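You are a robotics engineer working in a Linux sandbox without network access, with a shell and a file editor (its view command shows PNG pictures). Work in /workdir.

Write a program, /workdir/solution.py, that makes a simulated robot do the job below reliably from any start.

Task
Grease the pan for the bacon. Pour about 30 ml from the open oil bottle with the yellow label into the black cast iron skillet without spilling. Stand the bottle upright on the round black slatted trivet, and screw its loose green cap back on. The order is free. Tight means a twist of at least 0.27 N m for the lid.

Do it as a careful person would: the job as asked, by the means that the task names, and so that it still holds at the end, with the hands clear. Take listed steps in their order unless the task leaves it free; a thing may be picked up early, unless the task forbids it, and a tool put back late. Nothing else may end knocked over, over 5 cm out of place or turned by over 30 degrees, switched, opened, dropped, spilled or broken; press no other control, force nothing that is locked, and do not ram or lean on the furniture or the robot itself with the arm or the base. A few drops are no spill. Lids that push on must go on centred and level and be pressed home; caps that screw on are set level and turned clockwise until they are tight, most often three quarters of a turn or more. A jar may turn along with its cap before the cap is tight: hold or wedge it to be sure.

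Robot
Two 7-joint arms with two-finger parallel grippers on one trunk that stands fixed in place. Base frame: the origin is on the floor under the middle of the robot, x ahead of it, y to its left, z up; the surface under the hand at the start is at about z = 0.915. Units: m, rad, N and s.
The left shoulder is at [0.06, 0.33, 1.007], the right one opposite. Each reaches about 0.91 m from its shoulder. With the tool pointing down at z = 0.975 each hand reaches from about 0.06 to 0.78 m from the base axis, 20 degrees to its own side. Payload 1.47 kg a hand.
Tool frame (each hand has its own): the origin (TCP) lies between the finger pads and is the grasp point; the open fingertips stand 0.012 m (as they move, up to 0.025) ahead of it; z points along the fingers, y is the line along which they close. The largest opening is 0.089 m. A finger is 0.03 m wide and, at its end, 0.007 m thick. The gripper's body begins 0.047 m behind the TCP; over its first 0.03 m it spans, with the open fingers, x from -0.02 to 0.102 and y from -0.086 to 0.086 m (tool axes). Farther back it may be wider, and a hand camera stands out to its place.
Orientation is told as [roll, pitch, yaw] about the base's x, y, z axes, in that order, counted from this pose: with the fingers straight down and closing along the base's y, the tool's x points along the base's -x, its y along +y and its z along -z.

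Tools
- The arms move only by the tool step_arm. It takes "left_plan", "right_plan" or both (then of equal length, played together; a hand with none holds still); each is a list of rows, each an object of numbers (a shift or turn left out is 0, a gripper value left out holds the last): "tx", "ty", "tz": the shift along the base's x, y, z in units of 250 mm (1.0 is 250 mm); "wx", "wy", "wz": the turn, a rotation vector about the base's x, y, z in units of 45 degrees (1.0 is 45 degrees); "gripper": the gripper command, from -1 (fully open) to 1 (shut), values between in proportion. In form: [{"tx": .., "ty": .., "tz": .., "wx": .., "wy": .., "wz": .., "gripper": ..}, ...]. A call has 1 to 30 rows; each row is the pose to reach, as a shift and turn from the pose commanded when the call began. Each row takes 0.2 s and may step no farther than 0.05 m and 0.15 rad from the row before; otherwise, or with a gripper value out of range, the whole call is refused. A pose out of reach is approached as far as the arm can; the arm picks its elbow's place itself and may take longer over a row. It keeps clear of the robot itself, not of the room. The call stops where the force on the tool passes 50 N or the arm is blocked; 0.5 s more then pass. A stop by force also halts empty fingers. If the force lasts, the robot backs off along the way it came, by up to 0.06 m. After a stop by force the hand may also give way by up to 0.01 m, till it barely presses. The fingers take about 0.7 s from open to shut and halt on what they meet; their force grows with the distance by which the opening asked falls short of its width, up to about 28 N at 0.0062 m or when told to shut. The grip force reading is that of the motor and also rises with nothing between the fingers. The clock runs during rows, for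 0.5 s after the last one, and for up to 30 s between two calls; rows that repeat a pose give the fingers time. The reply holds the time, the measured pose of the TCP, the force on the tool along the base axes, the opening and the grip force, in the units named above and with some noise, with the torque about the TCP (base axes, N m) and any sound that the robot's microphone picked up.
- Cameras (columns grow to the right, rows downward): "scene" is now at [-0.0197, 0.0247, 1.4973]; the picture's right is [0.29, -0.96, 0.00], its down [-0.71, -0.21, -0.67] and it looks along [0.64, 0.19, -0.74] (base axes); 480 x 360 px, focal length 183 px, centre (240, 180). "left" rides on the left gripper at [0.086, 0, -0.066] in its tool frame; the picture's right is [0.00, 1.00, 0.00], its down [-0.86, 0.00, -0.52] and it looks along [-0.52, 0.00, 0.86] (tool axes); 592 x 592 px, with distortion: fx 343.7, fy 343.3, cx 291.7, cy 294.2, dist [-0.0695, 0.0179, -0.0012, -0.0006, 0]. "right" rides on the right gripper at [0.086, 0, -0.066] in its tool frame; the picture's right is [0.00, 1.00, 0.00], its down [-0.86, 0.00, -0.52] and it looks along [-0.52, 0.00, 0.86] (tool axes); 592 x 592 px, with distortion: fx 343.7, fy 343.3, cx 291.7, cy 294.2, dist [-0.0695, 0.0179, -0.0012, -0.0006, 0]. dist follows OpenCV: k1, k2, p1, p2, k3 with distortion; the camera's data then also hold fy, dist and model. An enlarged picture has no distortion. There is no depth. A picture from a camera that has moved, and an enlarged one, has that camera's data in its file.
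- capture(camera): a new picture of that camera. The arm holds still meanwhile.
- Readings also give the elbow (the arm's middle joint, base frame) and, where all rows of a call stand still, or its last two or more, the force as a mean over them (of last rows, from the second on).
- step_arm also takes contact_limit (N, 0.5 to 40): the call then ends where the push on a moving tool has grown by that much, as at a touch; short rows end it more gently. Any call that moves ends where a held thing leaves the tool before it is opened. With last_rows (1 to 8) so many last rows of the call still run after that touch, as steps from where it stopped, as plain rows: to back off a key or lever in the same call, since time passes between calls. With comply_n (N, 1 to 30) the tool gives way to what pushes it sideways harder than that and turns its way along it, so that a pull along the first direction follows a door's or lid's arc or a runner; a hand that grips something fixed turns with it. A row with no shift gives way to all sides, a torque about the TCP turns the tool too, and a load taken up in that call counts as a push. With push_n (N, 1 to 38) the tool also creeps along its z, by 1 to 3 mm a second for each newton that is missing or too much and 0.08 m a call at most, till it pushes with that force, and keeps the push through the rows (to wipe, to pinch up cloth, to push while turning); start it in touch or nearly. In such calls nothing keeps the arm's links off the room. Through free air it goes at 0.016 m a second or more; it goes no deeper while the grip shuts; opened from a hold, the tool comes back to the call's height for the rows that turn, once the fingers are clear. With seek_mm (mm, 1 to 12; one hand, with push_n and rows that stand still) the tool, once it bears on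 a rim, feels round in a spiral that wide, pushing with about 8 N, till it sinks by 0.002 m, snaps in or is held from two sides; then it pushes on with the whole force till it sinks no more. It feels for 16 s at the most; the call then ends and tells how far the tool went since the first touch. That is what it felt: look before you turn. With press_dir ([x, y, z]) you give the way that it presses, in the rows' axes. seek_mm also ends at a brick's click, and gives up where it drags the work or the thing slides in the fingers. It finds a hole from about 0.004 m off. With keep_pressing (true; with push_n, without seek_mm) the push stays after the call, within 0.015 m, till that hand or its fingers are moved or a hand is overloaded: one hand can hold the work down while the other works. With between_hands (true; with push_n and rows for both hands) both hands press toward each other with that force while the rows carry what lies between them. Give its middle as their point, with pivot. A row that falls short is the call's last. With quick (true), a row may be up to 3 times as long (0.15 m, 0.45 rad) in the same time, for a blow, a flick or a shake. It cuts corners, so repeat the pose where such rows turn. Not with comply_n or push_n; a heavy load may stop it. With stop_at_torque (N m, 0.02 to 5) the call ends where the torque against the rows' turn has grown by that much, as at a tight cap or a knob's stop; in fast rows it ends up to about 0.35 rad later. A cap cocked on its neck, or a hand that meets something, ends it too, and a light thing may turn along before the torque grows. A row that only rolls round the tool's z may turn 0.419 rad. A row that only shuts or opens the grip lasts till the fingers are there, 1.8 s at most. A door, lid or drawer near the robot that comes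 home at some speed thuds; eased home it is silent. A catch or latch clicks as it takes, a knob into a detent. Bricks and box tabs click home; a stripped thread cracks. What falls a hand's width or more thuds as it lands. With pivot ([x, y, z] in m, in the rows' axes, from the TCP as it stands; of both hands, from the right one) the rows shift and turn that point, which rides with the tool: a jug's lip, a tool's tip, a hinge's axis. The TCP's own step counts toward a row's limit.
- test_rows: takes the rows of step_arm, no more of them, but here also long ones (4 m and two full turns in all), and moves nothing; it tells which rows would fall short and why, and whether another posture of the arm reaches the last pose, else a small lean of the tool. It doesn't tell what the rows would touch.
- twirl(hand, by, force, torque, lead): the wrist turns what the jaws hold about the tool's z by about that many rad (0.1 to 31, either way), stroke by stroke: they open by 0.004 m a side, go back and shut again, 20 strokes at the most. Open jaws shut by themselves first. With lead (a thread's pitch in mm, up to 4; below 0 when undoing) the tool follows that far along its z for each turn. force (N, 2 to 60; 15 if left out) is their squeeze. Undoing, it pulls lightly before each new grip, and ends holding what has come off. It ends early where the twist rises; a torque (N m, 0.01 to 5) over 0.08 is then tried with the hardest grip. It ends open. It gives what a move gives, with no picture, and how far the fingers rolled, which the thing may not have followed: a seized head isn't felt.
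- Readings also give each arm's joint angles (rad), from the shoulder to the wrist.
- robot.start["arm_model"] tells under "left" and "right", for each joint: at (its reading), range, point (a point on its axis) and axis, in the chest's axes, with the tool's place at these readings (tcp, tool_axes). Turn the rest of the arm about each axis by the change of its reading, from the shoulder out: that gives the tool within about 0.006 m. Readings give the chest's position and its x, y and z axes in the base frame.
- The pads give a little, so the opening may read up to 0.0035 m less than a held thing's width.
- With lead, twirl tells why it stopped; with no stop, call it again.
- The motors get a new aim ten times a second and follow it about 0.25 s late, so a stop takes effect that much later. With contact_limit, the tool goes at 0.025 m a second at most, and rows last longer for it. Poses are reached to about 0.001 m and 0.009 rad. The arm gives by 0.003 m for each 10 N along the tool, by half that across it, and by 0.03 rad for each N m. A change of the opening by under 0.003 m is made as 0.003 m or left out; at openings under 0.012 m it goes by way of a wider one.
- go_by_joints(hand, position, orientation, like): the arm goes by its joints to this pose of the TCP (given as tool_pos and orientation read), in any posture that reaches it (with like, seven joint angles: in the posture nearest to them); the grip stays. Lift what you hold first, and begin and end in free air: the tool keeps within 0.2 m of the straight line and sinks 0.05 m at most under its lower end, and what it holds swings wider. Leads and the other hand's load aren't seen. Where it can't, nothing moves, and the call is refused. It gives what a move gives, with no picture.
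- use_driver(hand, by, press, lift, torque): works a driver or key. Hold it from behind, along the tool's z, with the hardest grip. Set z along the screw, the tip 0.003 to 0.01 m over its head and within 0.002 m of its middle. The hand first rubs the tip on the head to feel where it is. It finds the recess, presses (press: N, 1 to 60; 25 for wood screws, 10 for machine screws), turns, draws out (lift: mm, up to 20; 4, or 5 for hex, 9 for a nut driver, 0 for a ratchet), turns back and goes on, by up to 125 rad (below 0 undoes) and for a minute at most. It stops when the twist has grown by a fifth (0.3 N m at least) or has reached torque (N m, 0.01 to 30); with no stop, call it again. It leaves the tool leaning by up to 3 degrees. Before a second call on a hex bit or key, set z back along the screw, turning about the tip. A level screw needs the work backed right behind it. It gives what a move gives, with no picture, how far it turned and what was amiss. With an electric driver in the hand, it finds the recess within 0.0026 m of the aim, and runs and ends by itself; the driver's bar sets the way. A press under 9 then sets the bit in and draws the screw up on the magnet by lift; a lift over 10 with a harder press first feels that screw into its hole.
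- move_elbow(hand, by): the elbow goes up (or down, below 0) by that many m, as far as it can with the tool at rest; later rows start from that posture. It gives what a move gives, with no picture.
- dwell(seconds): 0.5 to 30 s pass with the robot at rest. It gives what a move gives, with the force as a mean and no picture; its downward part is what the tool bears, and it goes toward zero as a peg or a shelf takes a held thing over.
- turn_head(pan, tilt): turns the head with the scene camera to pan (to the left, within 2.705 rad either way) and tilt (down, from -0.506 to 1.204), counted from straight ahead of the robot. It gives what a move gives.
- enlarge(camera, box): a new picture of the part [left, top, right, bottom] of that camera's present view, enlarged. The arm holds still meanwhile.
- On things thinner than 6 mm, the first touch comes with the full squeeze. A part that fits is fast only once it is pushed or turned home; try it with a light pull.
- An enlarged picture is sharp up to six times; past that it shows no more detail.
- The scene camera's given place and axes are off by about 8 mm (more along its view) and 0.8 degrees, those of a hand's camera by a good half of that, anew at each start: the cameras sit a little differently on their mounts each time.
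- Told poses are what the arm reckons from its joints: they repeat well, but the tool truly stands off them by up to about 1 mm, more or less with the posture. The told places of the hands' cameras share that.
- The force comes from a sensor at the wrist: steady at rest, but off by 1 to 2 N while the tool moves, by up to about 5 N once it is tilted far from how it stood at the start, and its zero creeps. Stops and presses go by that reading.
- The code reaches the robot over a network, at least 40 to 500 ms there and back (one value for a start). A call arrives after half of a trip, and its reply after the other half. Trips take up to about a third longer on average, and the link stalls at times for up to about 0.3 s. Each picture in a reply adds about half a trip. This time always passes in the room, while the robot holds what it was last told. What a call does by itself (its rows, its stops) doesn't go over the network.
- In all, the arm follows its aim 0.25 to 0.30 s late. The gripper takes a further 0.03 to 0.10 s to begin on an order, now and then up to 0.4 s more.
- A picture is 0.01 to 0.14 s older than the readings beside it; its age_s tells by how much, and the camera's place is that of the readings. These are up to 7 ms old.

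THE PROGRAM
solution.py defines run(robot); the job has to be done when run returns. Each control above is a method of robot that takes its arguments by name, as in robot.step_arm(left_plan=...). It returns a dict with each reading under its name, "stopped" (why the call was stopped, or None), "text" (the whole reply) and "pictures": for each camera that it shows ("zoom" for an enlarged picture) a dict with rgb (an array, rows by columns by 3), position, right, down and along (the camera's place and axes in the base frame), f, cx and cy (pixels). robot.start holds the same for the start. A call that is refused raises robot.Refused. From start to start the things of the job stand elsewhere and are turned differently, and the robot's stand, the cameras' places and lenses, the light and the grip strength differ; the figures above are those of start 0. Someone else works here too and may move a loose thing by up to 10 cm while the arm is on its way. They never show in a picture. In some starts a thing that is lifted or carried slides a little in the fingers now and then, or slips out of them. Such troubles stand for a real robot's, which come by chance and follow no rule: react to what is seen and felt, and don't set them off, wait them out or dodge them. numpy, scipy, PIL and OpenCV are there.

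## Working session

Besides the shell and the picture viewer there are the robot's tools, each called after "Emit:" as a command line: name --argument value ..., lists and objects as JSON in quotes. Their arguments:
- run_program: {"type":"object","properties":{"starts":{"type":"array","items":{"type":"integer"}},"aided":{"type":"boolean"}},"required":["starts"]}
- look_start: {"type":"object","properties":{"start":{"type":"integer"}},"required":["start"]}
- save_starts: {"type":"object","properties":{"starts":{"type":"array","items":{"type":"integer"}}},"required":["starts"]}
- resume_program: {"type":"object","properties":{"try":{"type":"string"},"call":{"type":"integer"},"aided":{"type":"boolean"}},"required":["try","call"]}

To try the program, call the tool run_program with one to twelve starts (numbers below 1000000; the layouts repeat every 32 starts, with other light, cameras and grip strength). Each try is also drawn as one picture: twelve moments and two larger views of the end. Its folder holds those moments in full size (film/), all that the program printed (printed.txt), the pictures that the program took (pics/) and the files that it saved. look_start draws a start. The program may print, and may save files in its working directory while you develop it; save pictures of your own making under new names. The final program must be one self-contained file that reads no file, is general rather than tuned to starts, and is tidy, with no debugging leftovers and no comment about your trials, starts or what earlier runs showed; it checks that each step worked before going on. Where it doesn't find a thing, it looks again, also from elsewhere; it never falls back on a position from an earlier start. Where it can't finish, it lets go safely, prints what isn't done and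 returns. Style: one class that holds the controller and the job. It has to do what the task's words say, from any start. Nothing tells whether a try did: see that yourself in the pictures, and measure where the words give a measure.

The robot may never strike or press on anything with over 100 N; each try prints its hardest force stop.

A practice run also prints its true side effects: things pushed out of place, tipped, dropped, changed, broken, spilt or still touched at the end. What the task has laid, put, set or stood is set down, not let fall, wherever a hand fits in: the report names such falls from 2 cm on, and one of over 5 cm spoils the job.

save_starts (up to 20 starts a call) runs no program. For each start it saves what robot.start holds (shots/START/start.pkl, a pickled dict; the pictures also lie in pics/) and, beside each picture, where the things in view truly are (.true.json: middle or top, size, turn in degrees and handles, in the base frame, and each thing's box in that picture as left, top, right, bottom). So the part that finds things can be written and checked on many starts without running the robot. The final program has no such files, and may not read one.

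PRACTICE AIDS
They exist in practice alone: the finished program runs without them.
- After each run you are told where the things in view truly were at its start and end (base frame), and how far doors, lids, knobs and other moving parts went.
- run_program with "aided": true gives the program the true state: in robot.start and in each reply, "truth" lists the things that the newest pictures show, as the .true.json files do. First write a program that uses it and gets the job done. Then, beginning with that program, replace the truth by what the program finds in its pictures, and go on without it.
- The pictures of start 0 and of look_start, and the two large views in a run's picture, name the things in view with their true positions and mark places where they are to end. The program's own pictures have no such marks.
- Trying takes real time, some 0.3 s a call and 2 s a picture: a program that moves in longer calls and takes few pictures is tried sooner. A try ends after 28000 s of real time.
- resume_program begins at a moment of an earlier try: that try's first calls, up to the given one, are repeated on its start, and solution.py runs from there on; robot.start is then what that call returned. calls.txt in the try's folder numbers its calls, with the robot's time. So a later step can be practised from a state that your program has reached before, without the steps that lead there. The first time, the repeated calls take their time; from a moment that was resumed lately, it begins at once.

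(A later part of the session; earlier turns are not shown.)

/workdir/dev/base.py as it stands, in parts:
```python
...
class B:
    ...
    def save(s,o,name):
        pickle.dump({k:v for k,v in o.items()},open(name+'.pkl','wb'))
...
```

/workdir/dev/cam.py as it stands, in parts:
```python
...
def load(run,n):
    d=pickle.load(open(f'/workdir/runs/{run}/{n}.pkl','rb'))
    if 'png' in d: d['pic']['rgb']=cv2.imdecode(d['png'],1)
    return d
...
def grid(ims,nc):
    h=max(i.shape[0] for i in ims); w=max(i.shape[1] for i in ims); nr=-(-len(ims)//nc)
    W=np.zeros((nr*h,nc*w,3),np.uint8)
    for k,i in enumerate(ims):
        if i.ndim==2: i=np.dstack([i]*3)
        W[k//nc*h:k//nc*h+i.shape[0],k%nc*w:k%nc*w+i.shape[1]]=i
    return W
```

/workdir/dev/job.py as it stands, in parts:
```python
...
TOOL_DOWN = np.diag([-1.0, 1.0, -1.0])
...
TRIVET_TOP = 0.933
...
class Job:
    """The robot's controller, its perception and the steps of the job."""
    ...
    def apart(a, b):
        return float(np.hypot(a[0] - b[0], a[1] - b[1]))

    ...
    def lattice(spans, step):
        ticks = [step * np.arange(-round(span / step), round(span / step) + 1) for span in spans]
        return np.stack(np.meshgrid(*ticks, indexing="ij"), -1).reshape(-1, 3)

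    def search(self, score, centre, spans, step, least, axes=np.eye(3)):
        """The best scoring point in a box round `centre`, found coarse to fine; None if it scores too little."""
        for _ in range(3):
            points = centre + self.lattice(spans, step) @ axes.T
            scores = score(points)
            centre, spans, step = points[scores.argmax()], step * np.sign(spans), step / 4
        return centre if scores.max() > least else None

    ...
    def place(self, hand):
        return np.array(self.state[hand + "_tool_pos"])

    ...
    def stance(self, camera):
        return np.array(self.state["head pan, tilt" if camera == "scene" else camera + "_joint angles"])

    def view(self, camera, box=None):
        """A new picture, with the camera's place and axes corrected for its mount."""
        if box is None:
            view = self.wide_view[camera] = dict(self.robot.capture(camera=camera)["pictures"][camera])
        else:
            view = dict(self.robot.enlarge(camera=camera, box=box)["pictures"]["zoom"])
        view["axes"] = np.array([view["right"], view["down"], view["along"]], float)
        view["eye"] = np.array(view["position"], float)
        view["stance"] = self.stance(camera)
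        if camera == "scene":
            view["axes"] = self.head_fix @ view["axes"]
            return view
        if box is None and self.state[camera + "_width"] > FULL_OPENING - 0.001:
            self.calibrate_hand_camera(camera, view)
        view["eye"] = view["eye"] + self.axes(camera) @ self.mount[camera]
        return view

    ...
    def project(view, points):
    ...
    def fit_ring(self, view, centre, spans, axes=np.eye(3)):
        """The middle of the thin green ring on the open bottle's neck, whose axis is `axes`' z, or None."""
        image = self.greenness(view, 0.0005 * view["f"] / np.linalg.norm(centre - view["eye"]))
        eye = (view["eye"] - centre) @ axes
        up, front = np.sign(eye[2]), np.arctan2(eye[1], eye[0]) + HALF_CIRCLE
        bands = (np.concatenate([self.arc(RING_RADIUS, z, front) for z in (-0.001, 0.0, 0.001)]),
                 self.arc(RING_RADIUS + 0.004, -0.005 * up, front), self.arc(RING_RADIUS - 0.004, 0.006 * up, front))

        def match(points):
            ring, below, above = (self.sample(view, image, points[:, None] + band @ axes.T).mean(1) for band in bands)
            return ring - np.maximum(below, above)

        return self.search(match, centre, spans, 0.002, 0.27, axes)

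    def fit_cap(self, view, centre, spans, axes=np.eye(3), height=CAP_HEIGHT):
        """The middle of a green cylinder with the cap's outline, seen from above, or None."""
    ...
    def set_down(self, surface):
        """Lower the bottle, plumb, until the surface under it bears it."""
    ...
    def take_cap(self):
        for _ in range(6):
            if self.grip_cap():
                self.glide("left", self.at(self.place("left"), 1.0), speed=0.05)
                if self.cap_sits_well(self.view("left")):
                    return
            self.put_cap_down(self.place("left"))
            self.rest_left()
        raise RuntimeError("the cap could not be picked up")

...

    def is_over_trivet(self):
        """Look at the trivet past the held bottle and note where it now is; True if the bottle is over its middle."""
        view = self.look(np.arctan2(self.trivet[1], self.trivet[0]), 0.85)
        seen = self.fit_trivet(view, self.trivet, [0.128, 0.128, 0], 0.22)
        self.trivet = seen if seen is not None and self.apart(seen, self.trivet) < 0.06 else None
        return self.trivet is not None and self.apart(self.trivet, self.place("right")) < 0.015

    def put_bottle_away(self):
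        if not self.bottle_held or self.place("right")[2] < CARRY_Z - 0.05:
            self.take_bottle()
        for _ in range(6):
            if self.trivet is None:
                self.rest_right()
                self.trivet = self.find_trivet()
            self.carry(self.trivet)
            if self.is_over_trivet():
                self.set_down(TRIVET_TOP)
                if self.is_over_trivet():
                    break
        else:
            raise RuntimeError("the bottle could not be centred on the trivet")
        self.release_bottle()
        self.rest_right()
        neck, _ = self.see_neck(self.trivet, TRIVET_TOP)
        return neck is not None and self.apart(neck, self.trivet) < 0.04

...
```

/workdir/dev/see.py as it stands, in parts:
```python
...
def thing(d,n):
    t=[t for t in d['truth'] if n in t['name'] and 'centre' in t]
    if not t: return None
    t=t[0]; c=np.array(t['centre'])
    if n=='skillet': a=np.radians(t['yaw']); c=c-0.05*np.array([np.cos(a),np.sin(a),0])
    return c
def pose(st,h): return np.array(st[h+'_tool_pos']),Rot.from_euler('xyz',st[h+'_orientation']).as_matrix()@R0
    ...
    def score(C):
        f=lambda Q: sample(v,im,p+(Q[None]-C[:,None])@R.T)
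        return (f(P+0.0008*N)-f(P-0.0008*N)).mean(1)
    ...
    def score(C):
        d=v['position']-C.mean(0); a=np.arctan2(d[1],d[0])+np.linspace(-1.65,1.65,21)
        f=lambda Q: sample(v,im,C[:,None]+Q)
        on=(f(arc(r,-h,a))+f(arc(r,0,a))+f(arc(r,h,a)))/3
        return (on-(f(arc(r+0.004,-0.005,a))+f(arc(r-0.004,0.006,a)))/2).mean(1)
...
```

View /workdir/runs/024_start28/film.png

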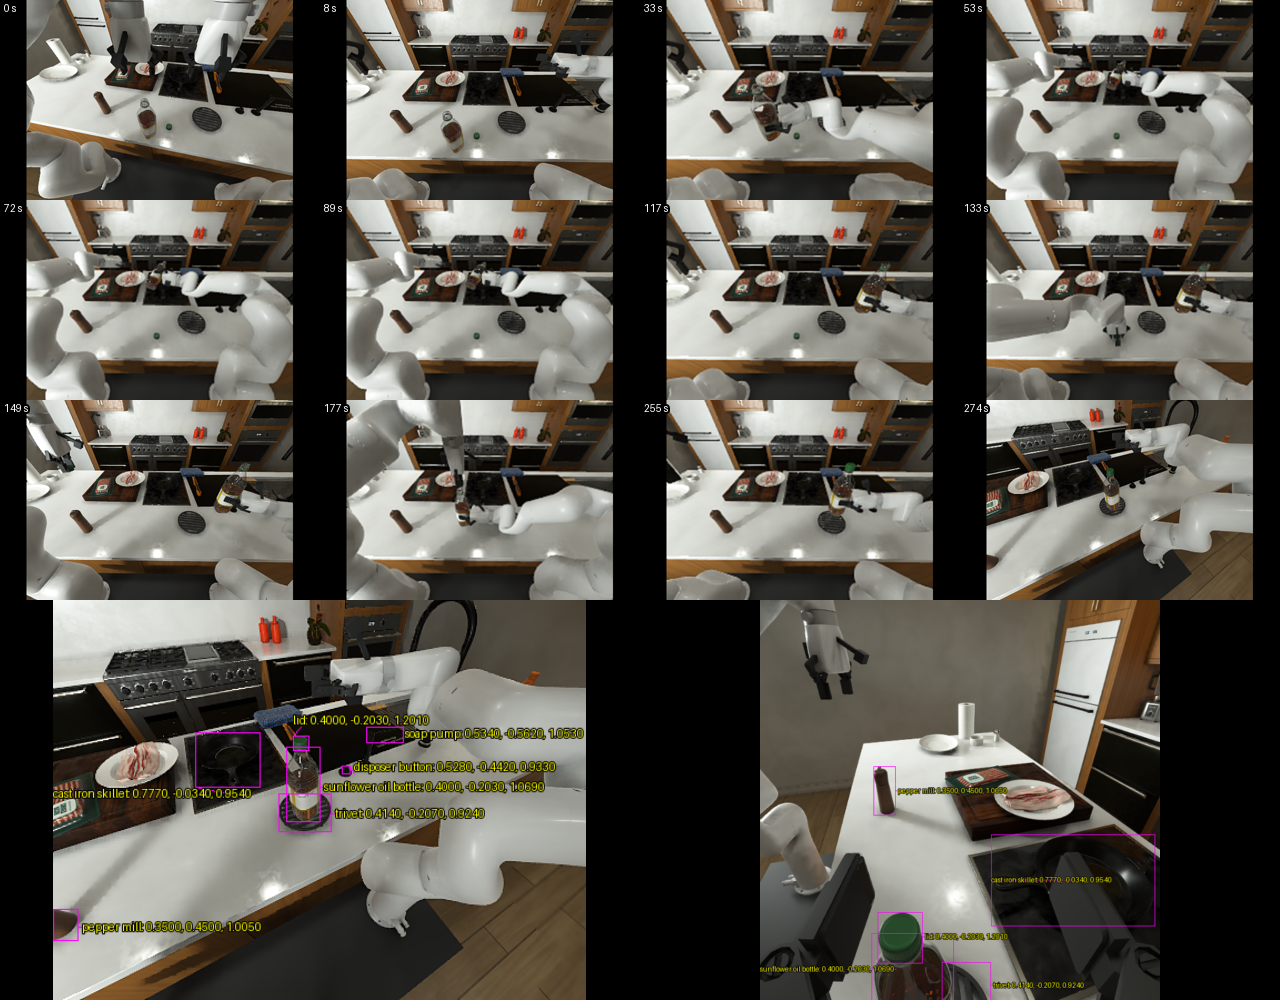

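```bash
cd /workdir/dev; cat > low.py <<'E'
import sys,glob,re,os,cam,numpy as np,cv2
from job import Job
J=Job.__new__(Job); ims=[]
name,thr=sys.argv[2],float(sys.argv[3])
for d in sorted(glob.glob('/workdir/runs/%s_*'%sys.argv[1])):
    L=open(d+'/trace.txt').read().split('\n')
    for a,b in zip(L,L[1:]):
        m=re.search(r'search %s (\[.*\]) (-?[\d.]+)'%name,a)
        if m and float(m[2])<thr and len(ims)<15:
            n=int(re.search(r'<view (\d+)',b)[1]); D=cam.load(os.path.basename(d),'v%03d'%n); v=D['pic']; c=np.array(eval(m[1]))
            uv=J.project(v,c); s=v['f']/np.linalg.norm(c-v['eye'])*float(sys.argv[4])
            M=np.array([[150/s,0,150-uv[0]*150/s],[0,150/s,150-uv[1]*150/s]])
            im=cv2.warpAffine(v['rgb'],M,(300,300),flags=cv2.INTER_CUBIC)
            cv2.putText(im,'%s v%d %s %s'%(d[-7:],n,D['camera'],m[2]),(3,14),0,0.5,(255,0,0),1); ims.append(im)
cam.save(cam.grid(ims,5))
E
python low.py 024 fit_ring 0.52 0.04
```

```text
(no output)
```

View /workdir/dev/v.png

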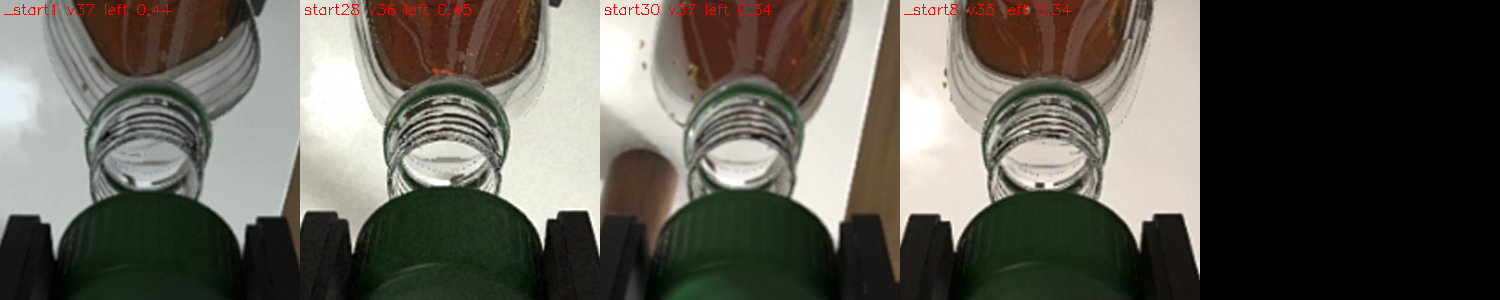

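```bash
cd /workdir/dev; cat > rr.py <<'E'
import sys,glob,re,os,cam,numpy as np,cv2,collections
from job import Job
import job
J=Job.__new__(Job)
res=collections.defaultdict(list)
def run(v,c,fn):
    out=[]
    def search(score,centre,spans,step,least,axes=np.eye(3)):
        P=centre+J.lattice([0.05,0.05,0],step); s=score(P); far=np.linalg.norm(P-centre,axis=1)>0.012
        out.extend([float(score(centre[None])[0]),s[far].max()])
    J.search=search; fn(v,c,None); return out
for d in sorted(glob.glob('/workdir/runs/%s_*'%sys.argv[1])):
    L=open(d+'/trace.txt').read().split('\n'); run_=os.path.basename(d); white={}
    for c in ('scene','left','right'):
        im=cv2.imread(d+'/pics/000_%s.png'%c)[...,::-1].reshape(-1,3).astype(float); im=im[im.max(1)<250]
        w=np.median(im[im.mean(1)>=np.percentile(im.mean(1),80)],axis=0); white[c]=w/w.mean()
    print(run_,{k:np.round(w,2).tolist() for k,w in white.items()})
    for a,b in zip(L,L[1:]):
        m=re.search(r'search fit_ring (\[.*\]) (-?[\d.]+)',a)
        if m:
            n=int(re.search(r'<view (\d+)',b)[1]); D=cam.load(run_,'v%03d'%n); v=D['pic']; c=np.array(eval(m[1]))
            if D['camera']=='left' and c[2]<1.16: continue
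            r0=run(v,c,J.fit_ring); v['rgb']=v['rgb']/white[D['camera']]; r1=run(v,c,J.fit_ring)
            res[D['camera']].append(r0+r1)
for k,r in res.items():
    r=np.array(r); print(k,len(r),'plain min %.2f next %.2f | balanced min %.2f next %.2f'%(r[:,0].min(),r[:,1].max(),r[:,2].min(),r[:,3].max()))
E
python rr.py 024
```

```text
024_start1 {'scene': [0.98, 1.0, 1.01], 'left': [0.99, 1.01, 1.0], 'right': [1.02, 1.01, 0.97]}
024_start28 {'scene': [1.02, 1.01, 0.97], 'left': [1.02, 1.02, 0.97], 'right': [1.01, 1.01, 0.98]}
024_start30 {'scene': [1.0, 1.01, 0.99], 'left': [1.02, 1.01, 0.97], 'right': [1.01, 1.01, 0.98]}
024_start8 {'scene': [1.02, 0.99, 0.99], 'left': [1.04, 1.0, 0.95], 'right': [1.01, 1.02, 0.97]}
scene 33 plain min 0.76 next 0.41 | balanced min 0.76 next 0.32
right 8 plain min 0.64 next 0.12 | balanced min 0.60 next 0.08
left 8 plain min 0.34 next 0.07 | balanced min 0.35 next 0.07
```

```bash
cd /workdir; python - <<'E'
s=open('dev/job.py').read()
def rep(a,b):
    global s
    assert s.count(a)==1,a
    s=s.replace(a,b)
rep('''        view["stance"] = self.stance(camera)
''','''        view["camera"], view["stance"] = camera, self.stance(camera)
''')
rep('''return self.search(match, centre, spans, 0.002, 0.27, axes)''','''return self.search(match, centre, spans, 0.002, 0.45 if view["camera"] == "scene" else 0.17, axes)''')
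rep('''    def is_over_trivet(self):
        """Look at the trivet past the held bottle and note where it now is; True if the bottle is over its middle."""
''','''    def is_over_trivet(self, within):
        """Look at the trivet past the held bottle and note where it now is; True if the bottle is over its middle."""
''')
rep('''self.apart(self.trivet, self.place("right")) < 0.015''','''self.apart(self.trivet, self.place("right")) < within''')
rep('''        for _ in range(6):
            if self.trivet is None:''','''        for attempt in range(6):
            if self.trivet is None:''')
rep('''            if self.is_over_trivet():
                self.set_down(TRIVET_TOP)
                if self.is_over_trivet():''','''            if self.is_over_trivet(0.007 + 0.003 * attempt):
                self.set_down(TRIVET_TOP)
                if self.is_over_trivet(0.025):''')
open('dev/job.py','w').write(s)
E
cat dev/job.py dev/harness.py > solution.py
```

```text
(no output)
```

Emit:
run_program --starts '[2,3,7,10,16,19,25,26,29,14]' --aided true

```text
start 2: the program ran to its end; ended at 864 s after 450 calls; force stops 0; side effects: none; picture: runs/025_start2/film.png
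truly, at the start (base frame, m): sunflower oil bottle middle [0.454, 0.197, 1.051], turned 109.0 degrees; cast iron skillet middle [0.965, -0.213, 0.954], turned -6.0 degrees; trivet top [0.567, -0.331, 0.933], turned 133.0 degrees; lid middle [0.46, -0.13, 0.924], turned -90.0 degrees; pepper mill middle [0.5, 0.3, 1.005], turned -90.0 degrees
truly, at the end (base frame, m): sunflower oil bottle middle [0.57, -0.321, 1.069], turned 44.0 degrees; cast iron skillet middle [0.965, -0.213, 0.954], turned -6.0 degrees; lid middle [0.57, -0.321, 1.201], turned -114.0 degrees; trivet middle [0.567, -0.331, 0.924], turned 133.0 degrees; pepper mill middle [0.5, 0.3, 1.005], turned -90.0 degrees
truly, parts that move: disposer button slides from 0 (shut) to 6 (open) mm: -0 at the start, -0 to -0 on the way, -0 at the end; soap spout collar turns from 0 (shut) to 60 (open) degrees: 0 at the start, 0 to 0 on the way, 0 at the end; soap pump slides from 0 (shut) to 14 (open) mm: -0 at the start, -0 to -0 on the way, -0 at the end
Trouble: the cap has slid in the fingers
Trouble: the cap has slid in the fingers
Trouble: the cap has slid in the fingers
About 32 ml of oil are in the skillet.
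All done.

start 3: the program ran to its end; ended at 287 s after 138 calls; force stops 0; side effects: none; picture: runs/025_start3/film.png
truly, at the start (base frame, m): sunflower oil bottle middle [0.503, -0.021, 1.051], turned 144.0 degrees; cast iron skillet middle [0.859, -0.027, 0.954], turned -10.0 degrees; trivet top [0.47, -0.261, 0.933], turned 134.0 degrees; lid middle [0.36, 0.07, 0.924], turned -90.0 degrees; trivet middle [0.47, -0.261, 0.924], turned 134.0 degrees
truly, at the end (base frame, m): sunflower oil bottle middle [0.473, -0.261, 1.069], turned 148.0 degrees; cast iron skillet middle [0.859, -0.027, 0.954], turned -10.0 degrees; lid middle [0.473, -0.261, 1.201], turned -103.0 degrees; pepper mill middle [0.4, 0.5, 1.005], turned -90.0 degrees; trivet middle [0.47, -0.261, 0.924], turned 134.0 degrees; soap pump middle [0.584, -0.512, 1.053], slid to -0.0 (shut 0.0, open 0.014); disposer button middle [0.578, -0.392, 0.933], slid to -0.0 (shut 0.0, open 0.006)
truly, parts that move: soap pump slides from 0 (shut) to 14 (open) mm: -0 at the start, -0 to -0 on the way, -0 at the end; soap spout collar turns from 0 (shut) to 60 (open) degrees: 0 at the start, 0 to 0 on the way, 0 at the end; disposer button slides from 0 (shut) to 6 (open) mm: -0 at the start, -0 to -0 on the way, -0 at the end
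About 29 ml of oil are in the skillet.
All done.

start 7: the program ran to its end; ended at 517 s after 255 calls; force stops 0; side effects: none; picture: runs/025_start7/film.png
truly, at the start (base frame, m): sunflower oil bottle middle [0.475, 0.147, 1.051], turned 15.0 degrees; cast iron skillet middle [0.858, -0.124, 0.954], turned -1.0 degrees; trivet top [0.398, -0.422, 0.933], turned -141.0 degrees; lid middle [0.36, -0.03, 0.924], turned -90.0 degrees; pepper mill middle [0.4, 0.4, 1.005], turned -90.0 degrees
truly, at the end (base frame, m): sunflower oil bottle middle [0.396, -0.43, 1.069], turned -36.0 degrees; cast iron skillet middle [0.858, -0.124, 0.954], turned -1.0 degrees; trivet top [0.398, -0.422, 0.933], turned -141.0 degrees; lid middle [0.396, -0.43, 1.201], turned 166.0 degrees; pepper mill middle [0.4, 0.4, 1.005], turned -90.0 degrees; trivet middle [0.398, -0.422, 0.924], turned -141.0 degrees
truly, parts that move: disposer button slides from 0 (shut) to 6 (open) mm: -0 at the start, -0 to -0 on the way, -0 at the end; soap pump slides from 0 (shut) to 14 (open) mm: -0 at the start, -0 to -0 on the way, -0 at the end
Trouble: the cap has slid in the fingers
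About 30 ml of oil are in the skillet.
All done.

start 10: the program ran to its end; ended at 498 s after 273 calls; force stops 0; side effects: none; picture: runs/025_start10/film.png
truly, at the start (base frame, m): sunflower oil bottle middle [0.503, 0.173, 1.051], turned -17.0 degrees; cast iron skillet middle [0.891, -0.023, 0.954], turned 12.0 degrees; trivet top [0.532, -0.341, 0.933], turned 19.0 degrees; lid middle [0.46, 0.07, 0.924], turned -90.0 degrees
truly, at the end (base frame, m): sunflower oil bottle middle [0.539, -0.337, 1.069], turned -51.0 degrees; cast iron skillet middle [0.891, -0.023, 0.954], turned 12.0 degrees; lid middle [0.539, -0.337, 1.201], turned -116.0 degrees; trivet middle [0.532, -0.341, 0.924], turned 19.0 degrees; pepper mill middle [0.5, 0.5, 1.005], turned -90.0 degrees; soap pump middle [0.684, -0.512, 1.053], slid to -0.0 (shut 0.0, open 0.014); soap spout collar middle [0.684, -0.496, 1.031], turned to 0.0 degrees (shut 0.0, open 60.0)
truly, parts that move: soap pump slides from 0 (shut) to 14 (open) mm: -0 at the start, -0 to -0 on the way, -0 at the end; soap spout collar turns from 0 (shut) to 60 (open) degrees: 0 at the start, 0 to 0 on the way, 0 at the end; disposer button slides from 0 (shut) to 6 (open) mm: -0 at the start, -0 to -0 on the way, -0 at the end; tap lever turns from 0 (shut) to 60 (open) degrees: -0 at the start, -0 to -0 on the way, -0 at the end
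Trouble: the cap has slid in the fingers
About 30 ml of oil are in the skillet.
All done.

start 16: the program ran to its end; ended at 301 s after 148 calls; force stops 0; side effects: none; picture: runs/025_start16/film.png
truly, at the start (base frame, m): sunflower oil bottle middle [0.42, 0.202, 1.051], turned 29.0 degrees; cast iron skillet middle [0.665, -0.07, 0.954], turned -91.0 degrees; trivet top [0.349, -0.177, 0.933], turned -84.0 degrees; trivet middle [0.349, -0.177, 0.924], turned -84.0 degrees; lid middle [0.31, 0.02, 0.924], turned -90.0 degrees; pepper mill middle [0.35, 0.45, 1.005], turned -90.0 degrees
truly, at the end (base frame, m): sunflower oil bottle middle [0.342, -0.175, 1.069], turned 41.0 degrees; cast iron skillet middle [0.665, -0.07, 0.954], turned -91.0 degrees; lid middle [0.342, -0.175, 1.201], turned -68.0 degrees; pepper mill middle [0.35, 0.45, 1.005], turned -90.0 degrees; trivet middle [0.349, -0.177, 0.924], turned -84.0 degrees; soap pump middle [0.534, -0.562, 1.053], slid to -0.0 (shut 0.0, open 0.014); disposer button middle [0.528, -0.442, 0.933], slid to -0.0 (shut 0.0, open 0.006)
truly, parts that move: soap pump slides from 0 (shut) to 14 (open) mm: -0 at the start, -0 to -0 on the way, -0 at the end; disposer button slides from 0 (shut) to 6 (open) mm: -0 at the start, -0 to -0 on the way, -0 at the end; soap spout collar turns from 0 (shut) to 60 (open) degrees: 0 at the start, 0 to 0 on the way, 0 at the end
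About 31 ml of oil are in the skillet.
All done.

start 19: the program ran to its end; ended at 280 s after 147 calls; force stops 0; side effects: none; picture: runs/025_start19/film.png
truly, at the start (base frame, m): sunflower oil bottle middle [0.367, 0.203, 1.051], turned -109.0 degrees; cast iron skillet middle [0.781, -0.074, 0.954], turned 9.0 degrees; trivet top [0.361, -0.376, 0.933], turned 151.0 degrees; trivet middle [0.361, -0.376, 0.924], turned 151.0 degrees; soap pump middle [0.534, -0.562, 1.053], slid to -0.0 (shut 0.0, open 0.014); lid middle [0.31, 0.02, 0.924], turned -90.0 degrees; soap spout collar middle [0.534, -0.546, 1.031], turned to 0.0 degrees (shut 0.0, open 60.0); pepper mill middle [0.35, 0.45, 1.005], turned -90.0 degrees; disposer button middle [0.528, -0.442, 0.933], slid to -0.0 (shut 0.0, open 0.006)
truly, at the end (base frame, m): sunflower oil bottle middle [0.362, -0.38, 1.069], turned -124.0 degrees; cast iron skillet middle [0.781, -0.074, 0.954], turned 9.0 degrees; lid middle [0.362, -0.38, 1.201], turned -99.0 degrees; pepper mill middle [0.35, 0.45, 1.005], turned -90.0 degrees; soap pump middle [0.534, -0.562, 1.053], slid to -0.0 (shut 0.0, open 0.014); trivet middle [0.361, -0.376, 0.924], turned 150.0 degrees; soap spout collar middle [0.534, -0.546, 1.031], turned to 0.0 degrees (shut 0.0, open 60.0)
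truly, parts that move: soap pump slides from 0 (shut) to 14 (open) mm: -0 at the start, -0 to -0 on the way, -0 at the end; soap spout collar turns from 0 (shut) to 60 (open) degrees: 0 at the start, 0 to 0 on the way, 0 at the end; disposer button slides from 0 (shut) to 6 (open) mm: -0 at the start, -0 to -0 on the way, -0 at the end; tap lever turns from 0 (shut) to 60 (open) degrees: -0 at the start, -0 to -0 on the way, -0 at the end
About 29 ml of oil are in the skillet.
All done.

start 25: the program ran to its end; ended at 279 s after 139 calls; force stops 0; side effects: none; picture: runs/025_start25/film.png
truly, at the start (base frame, m): sunflower oil bottle middle [0.489, 0.231, 1.051], turned -169.0 degrees; cast iron skillet middle [0.761, -0.139, 0.954], turned 10.0 degrees; trivet top [0.363, -0.357, 0.933], turned -154.0 degrees; lid middle [0.36, -0.03, 0.924], turned -90.0 degrees; pepper mill middle [0.4, 0.4, 1.005], turned -90.0 degrees
truly, at the end (base frame, m): sunflower oil bottle middle [0.359, -0.361, 1.069], turned 161.0 degrees; cast iron skillet middle [0.761, -0.139, 0.954], turned 10.0 degrees; lid middle [0.359, -0.361, 1.201], turned -109.0 degrees; pepper mill middle [0.4, 0.4, 1.005], turned -90.0 degrees; trivet middle [0.363, -0.357, 0.924], turned -154.0 degrees
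truly, parts that move: disposer button slides from 0 (shut) to 6 (open) mm: -0 at the start, -0 to -0 on the way, -0 at the end; soap spout collar turns from 0 (shut) to 60 (open) degrees: 0 at the start, 0 to 0 on the way, 0 at the end; soap pump slides from 0 (shut) to 14 (open) mm: -0 at the start, -0 to -0 on the way, -0 at the end
About 29 ml of oil are in the skillet.
All done.

start 26: the program ran to its end; ended at 904 s after 467 calls; force stops 0; side effects: none; picture: runs/025_start26/film.png
truly, at the start (base frame, m): sunflower oil bottle middle [0.482, 0.348, 1.051], turned 34.0 degrees; cast iron skillet middle [0.772, 0.0, 0.954], turned 39.0 degrees; trivet top [0.321, -0.307, 0.933], turned 80.0 degrees; lid middle [0.31, 0.02, 0.924], turned -90.0 degrees; pepper mill middle [0.35, 0.45, 1.005], turned -90.0 degrees; trivet middle [0.321, -0.307, 0.924], turned 80.0 degrees
truly, at the end (base frame, m): sunflower oil bottle middle [0.324, -0.292, 1.07], turned 39.0 degrees; cast iron skillet middle [0.772, 0.0, 0.954], turned 39.0 degrees; pepper mill middle [0.35, 0.45, 1.005], turned -90.0 degrees; trivet middle [0.321, -0.307, 0.924], turned 80.0 degrees; soap pump middle [0.534, -0.562, 1.053], slid to -0.0 (shut 0.0, open 0.014); soap spout collar middle [0.534, -0.546, 1.031], turned to 0.0 degrees (shut 0.0, open 60.0); disposer button middle [0.528, -0.442, 0.933], slid to -0.0 (shut 0.0, open 0.006)
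truly, parts that move: soap pump slides from 0 (shut) to 14 (open) mm: -0 at the start, -0 to -0 on the way, -0 at the end; disposer button slides from 0 (shut) to 6 (open) mm: -0 at the start, -0 to -0 on the way, -0 at the end; soap spout collar turns from 0 (shut) to 60 (open) degrees: 0 at the start, 0 to 0 on the way, 0 at the end
Trouble: the cap has slid in the fingers
Trouble: the cap has slid in the fingers
Trouble: the cap has slid in the fingers
Trouble: the cap has slid in the fingers
About 31 ml of oil are in the skillet.
Not done: screw the cap on.

start 29: the program ran to its end; ended at 633 s after 377 calls; force stops 0; side effects: none; picture: runs/025_start29/film.png
truly, at the start (base frame, m): sunflower oil bottle middle [0.429, 0.018, 1.051], turned -144.0 degrees; cast iron skillet middle [0.772, -0.05, 0.954], turned 39.0 degrees; trivet top [0.324, -0.288, 0.933], turned -156.0 degrees; trivet middle [0.324, -0.288, 0.924], turned -156.0 degrees; lid middle [0.31, -0.03, 0.924], turned -90.0 degrees; pepper mill middle [0.35, 0.4, 1.005], turned -90.0 degrees
truly, at the end (base frame, m): sunflower oil bottle middle [0.321, -0.271, 1.069], turned -137.0 degrees; cast iron skillet middle [0.772, -0.05, 0.954], turned 39.0 degrees; lid middle [0.321, -0.271, 1.201], turned -77.0 degrees; pepper mill middle [0.35, 0.4, 1.005], turned -90.0 degrees; trivet middle [0.324, -0.288, 0.924], turned -156.0 degrees
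truly, parts that move: disposer button slides from 0 (shut) to 6 (open) mm: -0 at the start, -0 to -0 on the way, -0 at the end; soap pump slides from 0 (shut) to 14 (open) mm: -0 at the start, -0 to -0 on the way, -0 at the end
Trouble: the cap has slid in the fingers
Trouble: the cap has slid in the fingers
About 30 ml of oil are in the skillet.
All done.

start 14: the program ran to its end; ended at 511 s after 256 calls; force stops 0; side effects: none; picture: runs/025_start14/film.png
truly, at the start (base frame, m): sunflower oil bottle middle [0.487, 0.303, 1.051], turned 130.0 degrees; cast iron skillet middle [0.758, -0.141, 0.954], turned 9.0 degrees; trivet top [0.384, -0.24, 0.933], turned -96.0 degrees; lid middle [0.36, -0.03, 0.924], turned -90.0 degrees; pepper mill middle [0.4, 0.4, 1.005], turned -90.0 degrees; trivet middle [0.384, -0.24, 0.924], turned -96.0 degrees
truly, at the end (base frame, m): sunflower oil bottle middle [0.383, -0.232, 1.069], turned 119.0 degrees; cast iron skillet middle [0.758, -0.141, 0.954], turned 9.0 degrees; lid middle [0.383, -0.232, 1.201], turned -89.0 degrees; pepper mill middle [0.4, 0.4, 1.005], turned -90.0 degrees; trivet middle [0.384, -0.24, 0.924], turned -96.0 degrees
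truly, parts that move: disposer button slides from 0 (shut) to 6 (open) mm: -0 at the start, -0 to -0 on the way, -0 at the end; soap spout collar turns from 0 (shut) to 60 (open) degrees: 0 at the start, 0 to 0 on the way, 0 at the end; soap pump slides from 0 (shut) to 14 (open) mm: -0 at the start, -0 to -0 on the way, -0 at the end
Trouble: the cap has slid in the fingers
About 30 ml of oil are in the skillet.
All done.
```

```bash
cd /workdir; for s in 2 7 10 14 26 29; do echo "== $s"; grep -E "TRUE lid.*in hand|see_cap_in_hand|sits_well.*False" runs/025_start$s/trace.txt | awk '{ if ($2=="TRUE") {printf "T%s t%s %s%s%s ", $1,$8,$11,$12,$13} else if ($2=="see_cap_in_hand") {printf "S%s%s%s\n",$4,$6,$7} else print "   FALSE"}' | sed 's/0\.0//g' | head -14; done
```

```text
== 2
S31>)[004,-008,
T164.8 t1 [007,008,148] S32>)[-03,-007,
   FALSE
S36>)[007,,
T207.9 t0 [007,014,157] S37>)[-018,,
   FALSE
S41>)[004,-003,
T251.5 t0 [007,008,176] S42>)[007,-003,
T259.5 t0 [009,-006,157] T290.7 t0 [01,006,114] S46>)[-063,001,
   FALSE
T296.6 t0 [011,-002,101] S65>)[004,001,
T417.8 t0 [006,009,185] S66>)[004,001,
T424.3 t0 [008,-005,114] T458.1 t0 [012,004,116] S71>)[-06,003,
   FALSE
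== 7
S36>)[008,-008,
T202.5 t0 [005,-001,177] S37>)[006,-001,
T210.2 t0 [014,-,198] T243.0 t1 [004,-005,198] S41>)[018,-001,
T248.0 t0 [-,-003,198] S42>)[028,-001,
   FALSE
T254.6 t1 [005,-005,216] S61>)[001,-008,
T379.2 t0 [001,-,187] S62>)[008,-003,
T386.1 t0 [-006,003,172] T419.5 t0 [-004,002,179] S66>)[-003,001,
T424.4 t0 [-,001,17] S67>)[-001,-004,
== 10
T166.9 t0 [-003,-008,182] S37>)[011,-008,
T169.0 t0 [001,002,178] S38>)[007,-007,
T175.3 t0 [002,-002,15] T204.8 t0 [004,-006,151] S43>)[-01,-003,
   FALSE
T210.2 t0 [005,-008,147] S62>)[011,-003,
T323.4 t0 [01,-,152] S63>)[-011,,
   FALSE
S67>)[017,-003,
T361.6 t0 [007,004,176] S68>)[018,-004,
T367.7 t0 [013,-004,184] T396.8 t0 [016,-003,183] S72>)[018,-004,
T401.4 t0 [002,-013,186] S73>)[018,-003,
== 14
S31>)[-001,-013,
T166.9 t0 [-001,-004,173] S32>)[004,-011,
T174.6 t0 [-002,-004,136] T209.7 t0 [-006,-005,104] S36>)[-069,-007,
   FALSE
T215.8 t0 [001,-003,105] S56>)[011,-008,
T340.5 t1 [-005,-003,255] S57>)None
   FALSE
S61>)[008,-015,
T383.9 t0 [003,003,183] S62>)[004,-015,
T390.8 t0 [-002,003,174] T423.6 t0 [-,003,18] S67>)[006,-01,
T428.6 t0 [-003,001,182] S68>)[01,-007,
== 26
S34>)[003,-014,
T188.1 t0 [,01,186] S35>)[004,-004,
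T196.0 t1 [013,001,225] T230.7 t1 [-005,,218] S40>)[032,001,
   FALSE
T237.9 t2 [004,004,206] S60>)[004,-01,
T366.8 t0 [-005,-,181] S61>)[004,-004,
T373.9 t0 [001,-,181] T407.8 t2 [-007,001,218] S65>)[031,-004,
   FALSE
T414.1 t2 [009,-,19] S85>)[-003,-,
T541.6 t0 [-006,005,188] S86>)[-006,003,
T548.6 t1 [-003,,229] T583.1 t1 [-015,-,218] S90>)[02,007,
   FALSE
T589.6 t3 [-024,007,22] S109>)[011,-004,
T710.5 t0 [-,001,175] S110>)[011,-001,
== 29
T178.6 t0 [-004,006,18] S38>)[017,-008,
T180.6 t0 [002,004,186] S39>)[022,-006,
T187.4 t1 [001,006,146] T219.3 t0 [-004,005,151] S43>)[-015,,
   FALSE
T224.6 t0 [006,-001,15] S62>)[018,-001,
T331.2 t0 [-002,-001,185] S63>)[01,-001,
T337.0 t0 [-006,007,104] T369.2 t0 [-005,003,048] S67>)None
   FALSE
T374.4 t0 [-004,007,] T515.4 t0 [-,005,181] S92>)[017,-003,
T517.5 t0 [-003,-002,185] S93>)[014,-,
T523.4 t0 [,007,178] T552.4 t0 [003,-002,177] S97>)[014,-001,
T556.8 t0 [007,003,175] S98>)[025,-001,
```

```bash
cd /workdir/dev; cat > ch.py <<'E'
import warnings; warnings.filterwarnings('ignore')
import sys,glob,re,os,cam,see,numpy as np,cv2,collections,time
from job import Job, TOOL_DOWN
J=Job.__new__(Job); R=[]
for d in sorted(glob.glob('/workdir/runs/025_*')):
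    run_=os.path.basename(d)
    for n in re.findall(r'see_cap_in_hand \(<view (\d+)',open(d+'/trace.txt').read()):
        D=cam.load(run_,'v%03d'%int(n)); v=D['pic']; p,A=see.pose(D['st'],'left'); c=see.thing(D,'lid')
        if c is None: continue
        t=(c-p)@A; mid=p+0.012*A[:,2]; sc=[]
        def srch(score,centre,spans,step,least,axes): 
            q=Job.search(J,score,centre,spans,step,-1,axes); sc.append(float(score(q[None])[0])); return q
        J.search=srch
        a=(J.fit_cap(v,mid,[0.009,0.004,0.02],A@TOOL_DOWN)-p)@A
        b=(J.fit_cap(v,mid,[0,0.004,0.02],A@TOOL_DOWN)-p)@A
        R.append(np.r_[int(run_.split('start')[1]),t*1e3,a*1e3,sc[0],b*1e3,sc[1]])
R=np.array(R); np.set_printoptions(precision=2)
print('3d err mean',(R[:,4:7]-R[:,1:4]).mean(0),'sd',(R[:,4:7]-R[:,1:4]).std(0),'max',abs(R[:,4:7]-R[:,1:4]).max(0),'min score',R[:,7].min())
print('2d err mean',(R[:,8:11]-R[:,1:4]).mean(0),'sd',(R[:,8:11]-R[:,1:4]).std(0),'max',abs(R[:,8:11]-R[:,1:4]).max(0),'min score',R[:,11].min())
print('true x sd',R[:,1].std(),abs(R[:,1]).max(),len(R)); print(R[abs(R[:,3]-18)>6])
E
python ch.py; python sumr.py 025 | sed 's/slid\[[^;]*; //g' | cut -c1-420 | grep -v "^Trouble\|^About\|^All\|^$\|^ *Trouble"
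```

```text
3d err mean [-2.01 -0.47  2.76] sd [1.15 0.68 0.9 ] max [4.28 2.14 4.82] min score 0.7286120653152466
2d err mean [-0.08 -0.55  1.02] sd [0.73 0.68 0.81] max [2.01 2.   2.7 ] min score 0.7079575061798096
true x sd 0.7349234787616673 2.012798838119546 81
[[14.   -0.59 -0.55 10.4  -2.95 -0.56 14.11  0.89 -0.   -0.7  11.44  0.85]
 [14.   -0.53 -0.29 25.5  -3.52 -0.7  29.44  0.77 -0.   -0.84 26.06  0.73]
 [ 2.    0.97  0.62 11.4  -2.81  0.14 14.67  0.92 -0.    0.14 12.28  0.89]
 [ 2.    1.24  0.44 11.6  -2.39  0.28 14.53  0.92  0.    0.28 12.56  0.9 ]
 [29.   -0.54  0.34  4.8  -1.83  0.28  8.06  0.87  0.    0.28  6.66  0.85]]
5_start10 trivet 0.49 pan 0.49 ring 0.42 calibr 95.84 cap 0.74 | 0,0,0,0,3,8,14,18,23,28,30
     cap_sits_well False@204.8; cap_sits_well False@323.4; seek[0.0, -0.0005, 0.0]; twirl ['4.224'] z1.201; is_over_trivet False@478.0
5_start14 trivet 0.46 pan 0.44 ring 0.34 calibr 69.72 cap 0.41 | 0,0,0,0,1,3,9,18,27,30
     cap_sits_well False@209.7; fit_cap LOW 0.41@340.5; cap_sits_well False@340.5; twirl ['4.416'] z1.2015; is_over_trivet False@488.5
5_start16 trivet 0.50 pan 0.47 ring 0.38 calibr 74.62 cap 0.74 | 0,0,0,0,2,4,11,19,25,31
     seek[-0.0002, 0.0026, -0.0113]; twirl ['4.643'] z1.2005; is_over_trivet False@277.2
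5_start19 trivet 0.43 pan 0.42 ring 0.41 calibr 55.31 cap 0.73 | 0,0,0,0,1,6,9,13,17,21,25,29
     twirl ['4.66'] z1.202
25_start2 trivet 0.44 pan 0.41 ring 0.44 calibr 81.80 cap 0.72 | 0,0,0,0,0,4,13,21,26,32
       52.7['left hand out of reach, approached as far as the arm can: row 18 (row 18: the arm is stretched; short by 0.005 m and 0.0 rad)']; cap_sits_well False@164.8; cap_sits_well False@207.9; cap_sits_well False@290.7; cap_sits_well False@458.1; cap_sits_well False@617.7; twirl ['4.625'] z1.2021; is_over_trivet False@841.6
5_start25 trivet 0.51 pan 0.51 ring 0.31 calibr 81.28 cap 0.69 | 0,0,0,0,1,4,12,21,29
     seek[0.0021, 0.0003, -0.0114]; twirl ['4.66'] z1.2017
5_start26 trivet 0.43 pan 0.45 ring 0.66 calibr 67.95 cap 0.54 | 0,0,0,0,0,0,0,3,6,12,19,26,31
     cap_sits_well False@230.7; cap_sits_well False@407.8; cap_sits_well False@583.1; cap_sits_well False@753.5; persist False@820.0; is_over_trivet False@878.4
Not done: screw the cap on.
5_start29 trivet 0.39 pan 0.38 ring 0.47 calibr 80.27 cap 0.45 | 0,0,0,0,1,7,12,17,23,26,30
       32.8['stopped in row 11 (right hand): the held thing left the tool; the commanded pose is now the measured one']; check_hold False@38.0; cap_sits_well False@219.3; fit_cap LOW 0.45@369.2; cap_sits_well False@369.2; twirl ['4.643'] z1.2016; is_over_trivet False@613.6
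25_start3 trivet 0.52 pan 0.28 ring 0.36 calibr 98.29 cap 0.73 | 0,0,0,0,1,8,15,21,29
     twirl ['4.224'] z1.2017
25_start7 trivet 0.48 pan 0.38 ring 0.35 calibr 89.81 cap 0.72 | 0,0,0,0,0,3,8,13,17,21,27,30
     cap_sits_well False@248.0; seek[0.0024, 0.0008, -0.0114]; twirl ['4.398'] z1.2004
```

```bash
cd /workdir; cat > dev/slides.py <<'E'
import sys,glob,re
for d in sorted(glob.glob('/workdir/runs/%s_*'%sys.argv[1])):
    last=None; o=[]; prev=''
    L=open(d+'/trace.txt').read().split('\n')
    for i,l in enumerate(L):
        if 'TRUE bottle' in l and 'in hand' in l:
            h=[round(x*1e3) for x in eval(l[l.index('in hand')+8:])]
            if last is None or max(abs(a-b) for a,b in zip(h,last))>3:
                nxt=next((x.split()[1] for x in L[i:] if len(x.split())>1 and x.split()[1] in('carry','take_bottle','aim','puddle_ml','set_down','grip_anew','locate_neck','reach_bottle','is_over_trivet')),'')
                o.append('%s%s'%(nxt[:5],str(h).replace(' ',''))); last=h
    print(d[-7:],' '.join(o)[:400])
E
python dev/slides.py 025
```

```text
start10 set_d[-6,0,3] take_[29,0,3] aim[18,0,1] carry[2,0,0] grip_[1,0,4] carry[26,0,4] take_[31,0,4]
start14 take_[32,0,3] carry[26,0,1] grip_[24,0,11] carry[29,0,2] carry[22,0,1] take_[30,0,2] carry[25,0,2] carry[19,-1,2] grip_[17,0,8] locat[33,0,4]
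start16 take_[32,-1,4]
start19 take_[32,0,2]
_start2 take_[31,-1,2] aim[27,0,2] carry[34,-1,4] carry[24,0,6] take_[31,-1,2] carry[23,0,1] take_[32,0,1] carry[22,0,0] carry[30,-1,5] carry[25,0,4] take_[30,0,1] carry[26,0,1] locat[34,0,2] carry[30,0,1]
start25 take_[31,0,2]
start26 take_[31,0,4] carry[26,0,3] carry[22,0,1] grip_[20,1,6] take_[30,0,3] carry[-6,0,0] take_[31,0,2] carry[26,0,1] carry[16,0,-1] set_d[10,1,-1] grip_[10,0,3] carry[32,0,6] set_d[26,0,4] set_d[2,0,-2] grip_[1,0,5] take_[33,1,1]
start29 take_[31,0,3] carry[24,0,0] carry[28,0,1] take_[32,0,3] carry[25,0,0] carry[33,0,4] carry[25,1,0] set_d[-10,0,0] set_d[-4,0,-2] grip_[-6,0,4] take_[33,0,5] carry[28,0,3] take_[32,0,7]
_start3 take_[30,0,0] take_[32,0,-4]
_start7 set_d[-1,0,1] take_[33,0,3] carry[29,0,3] carry[34,0,4] take_[30,0,0] carry[34,0,0]
```

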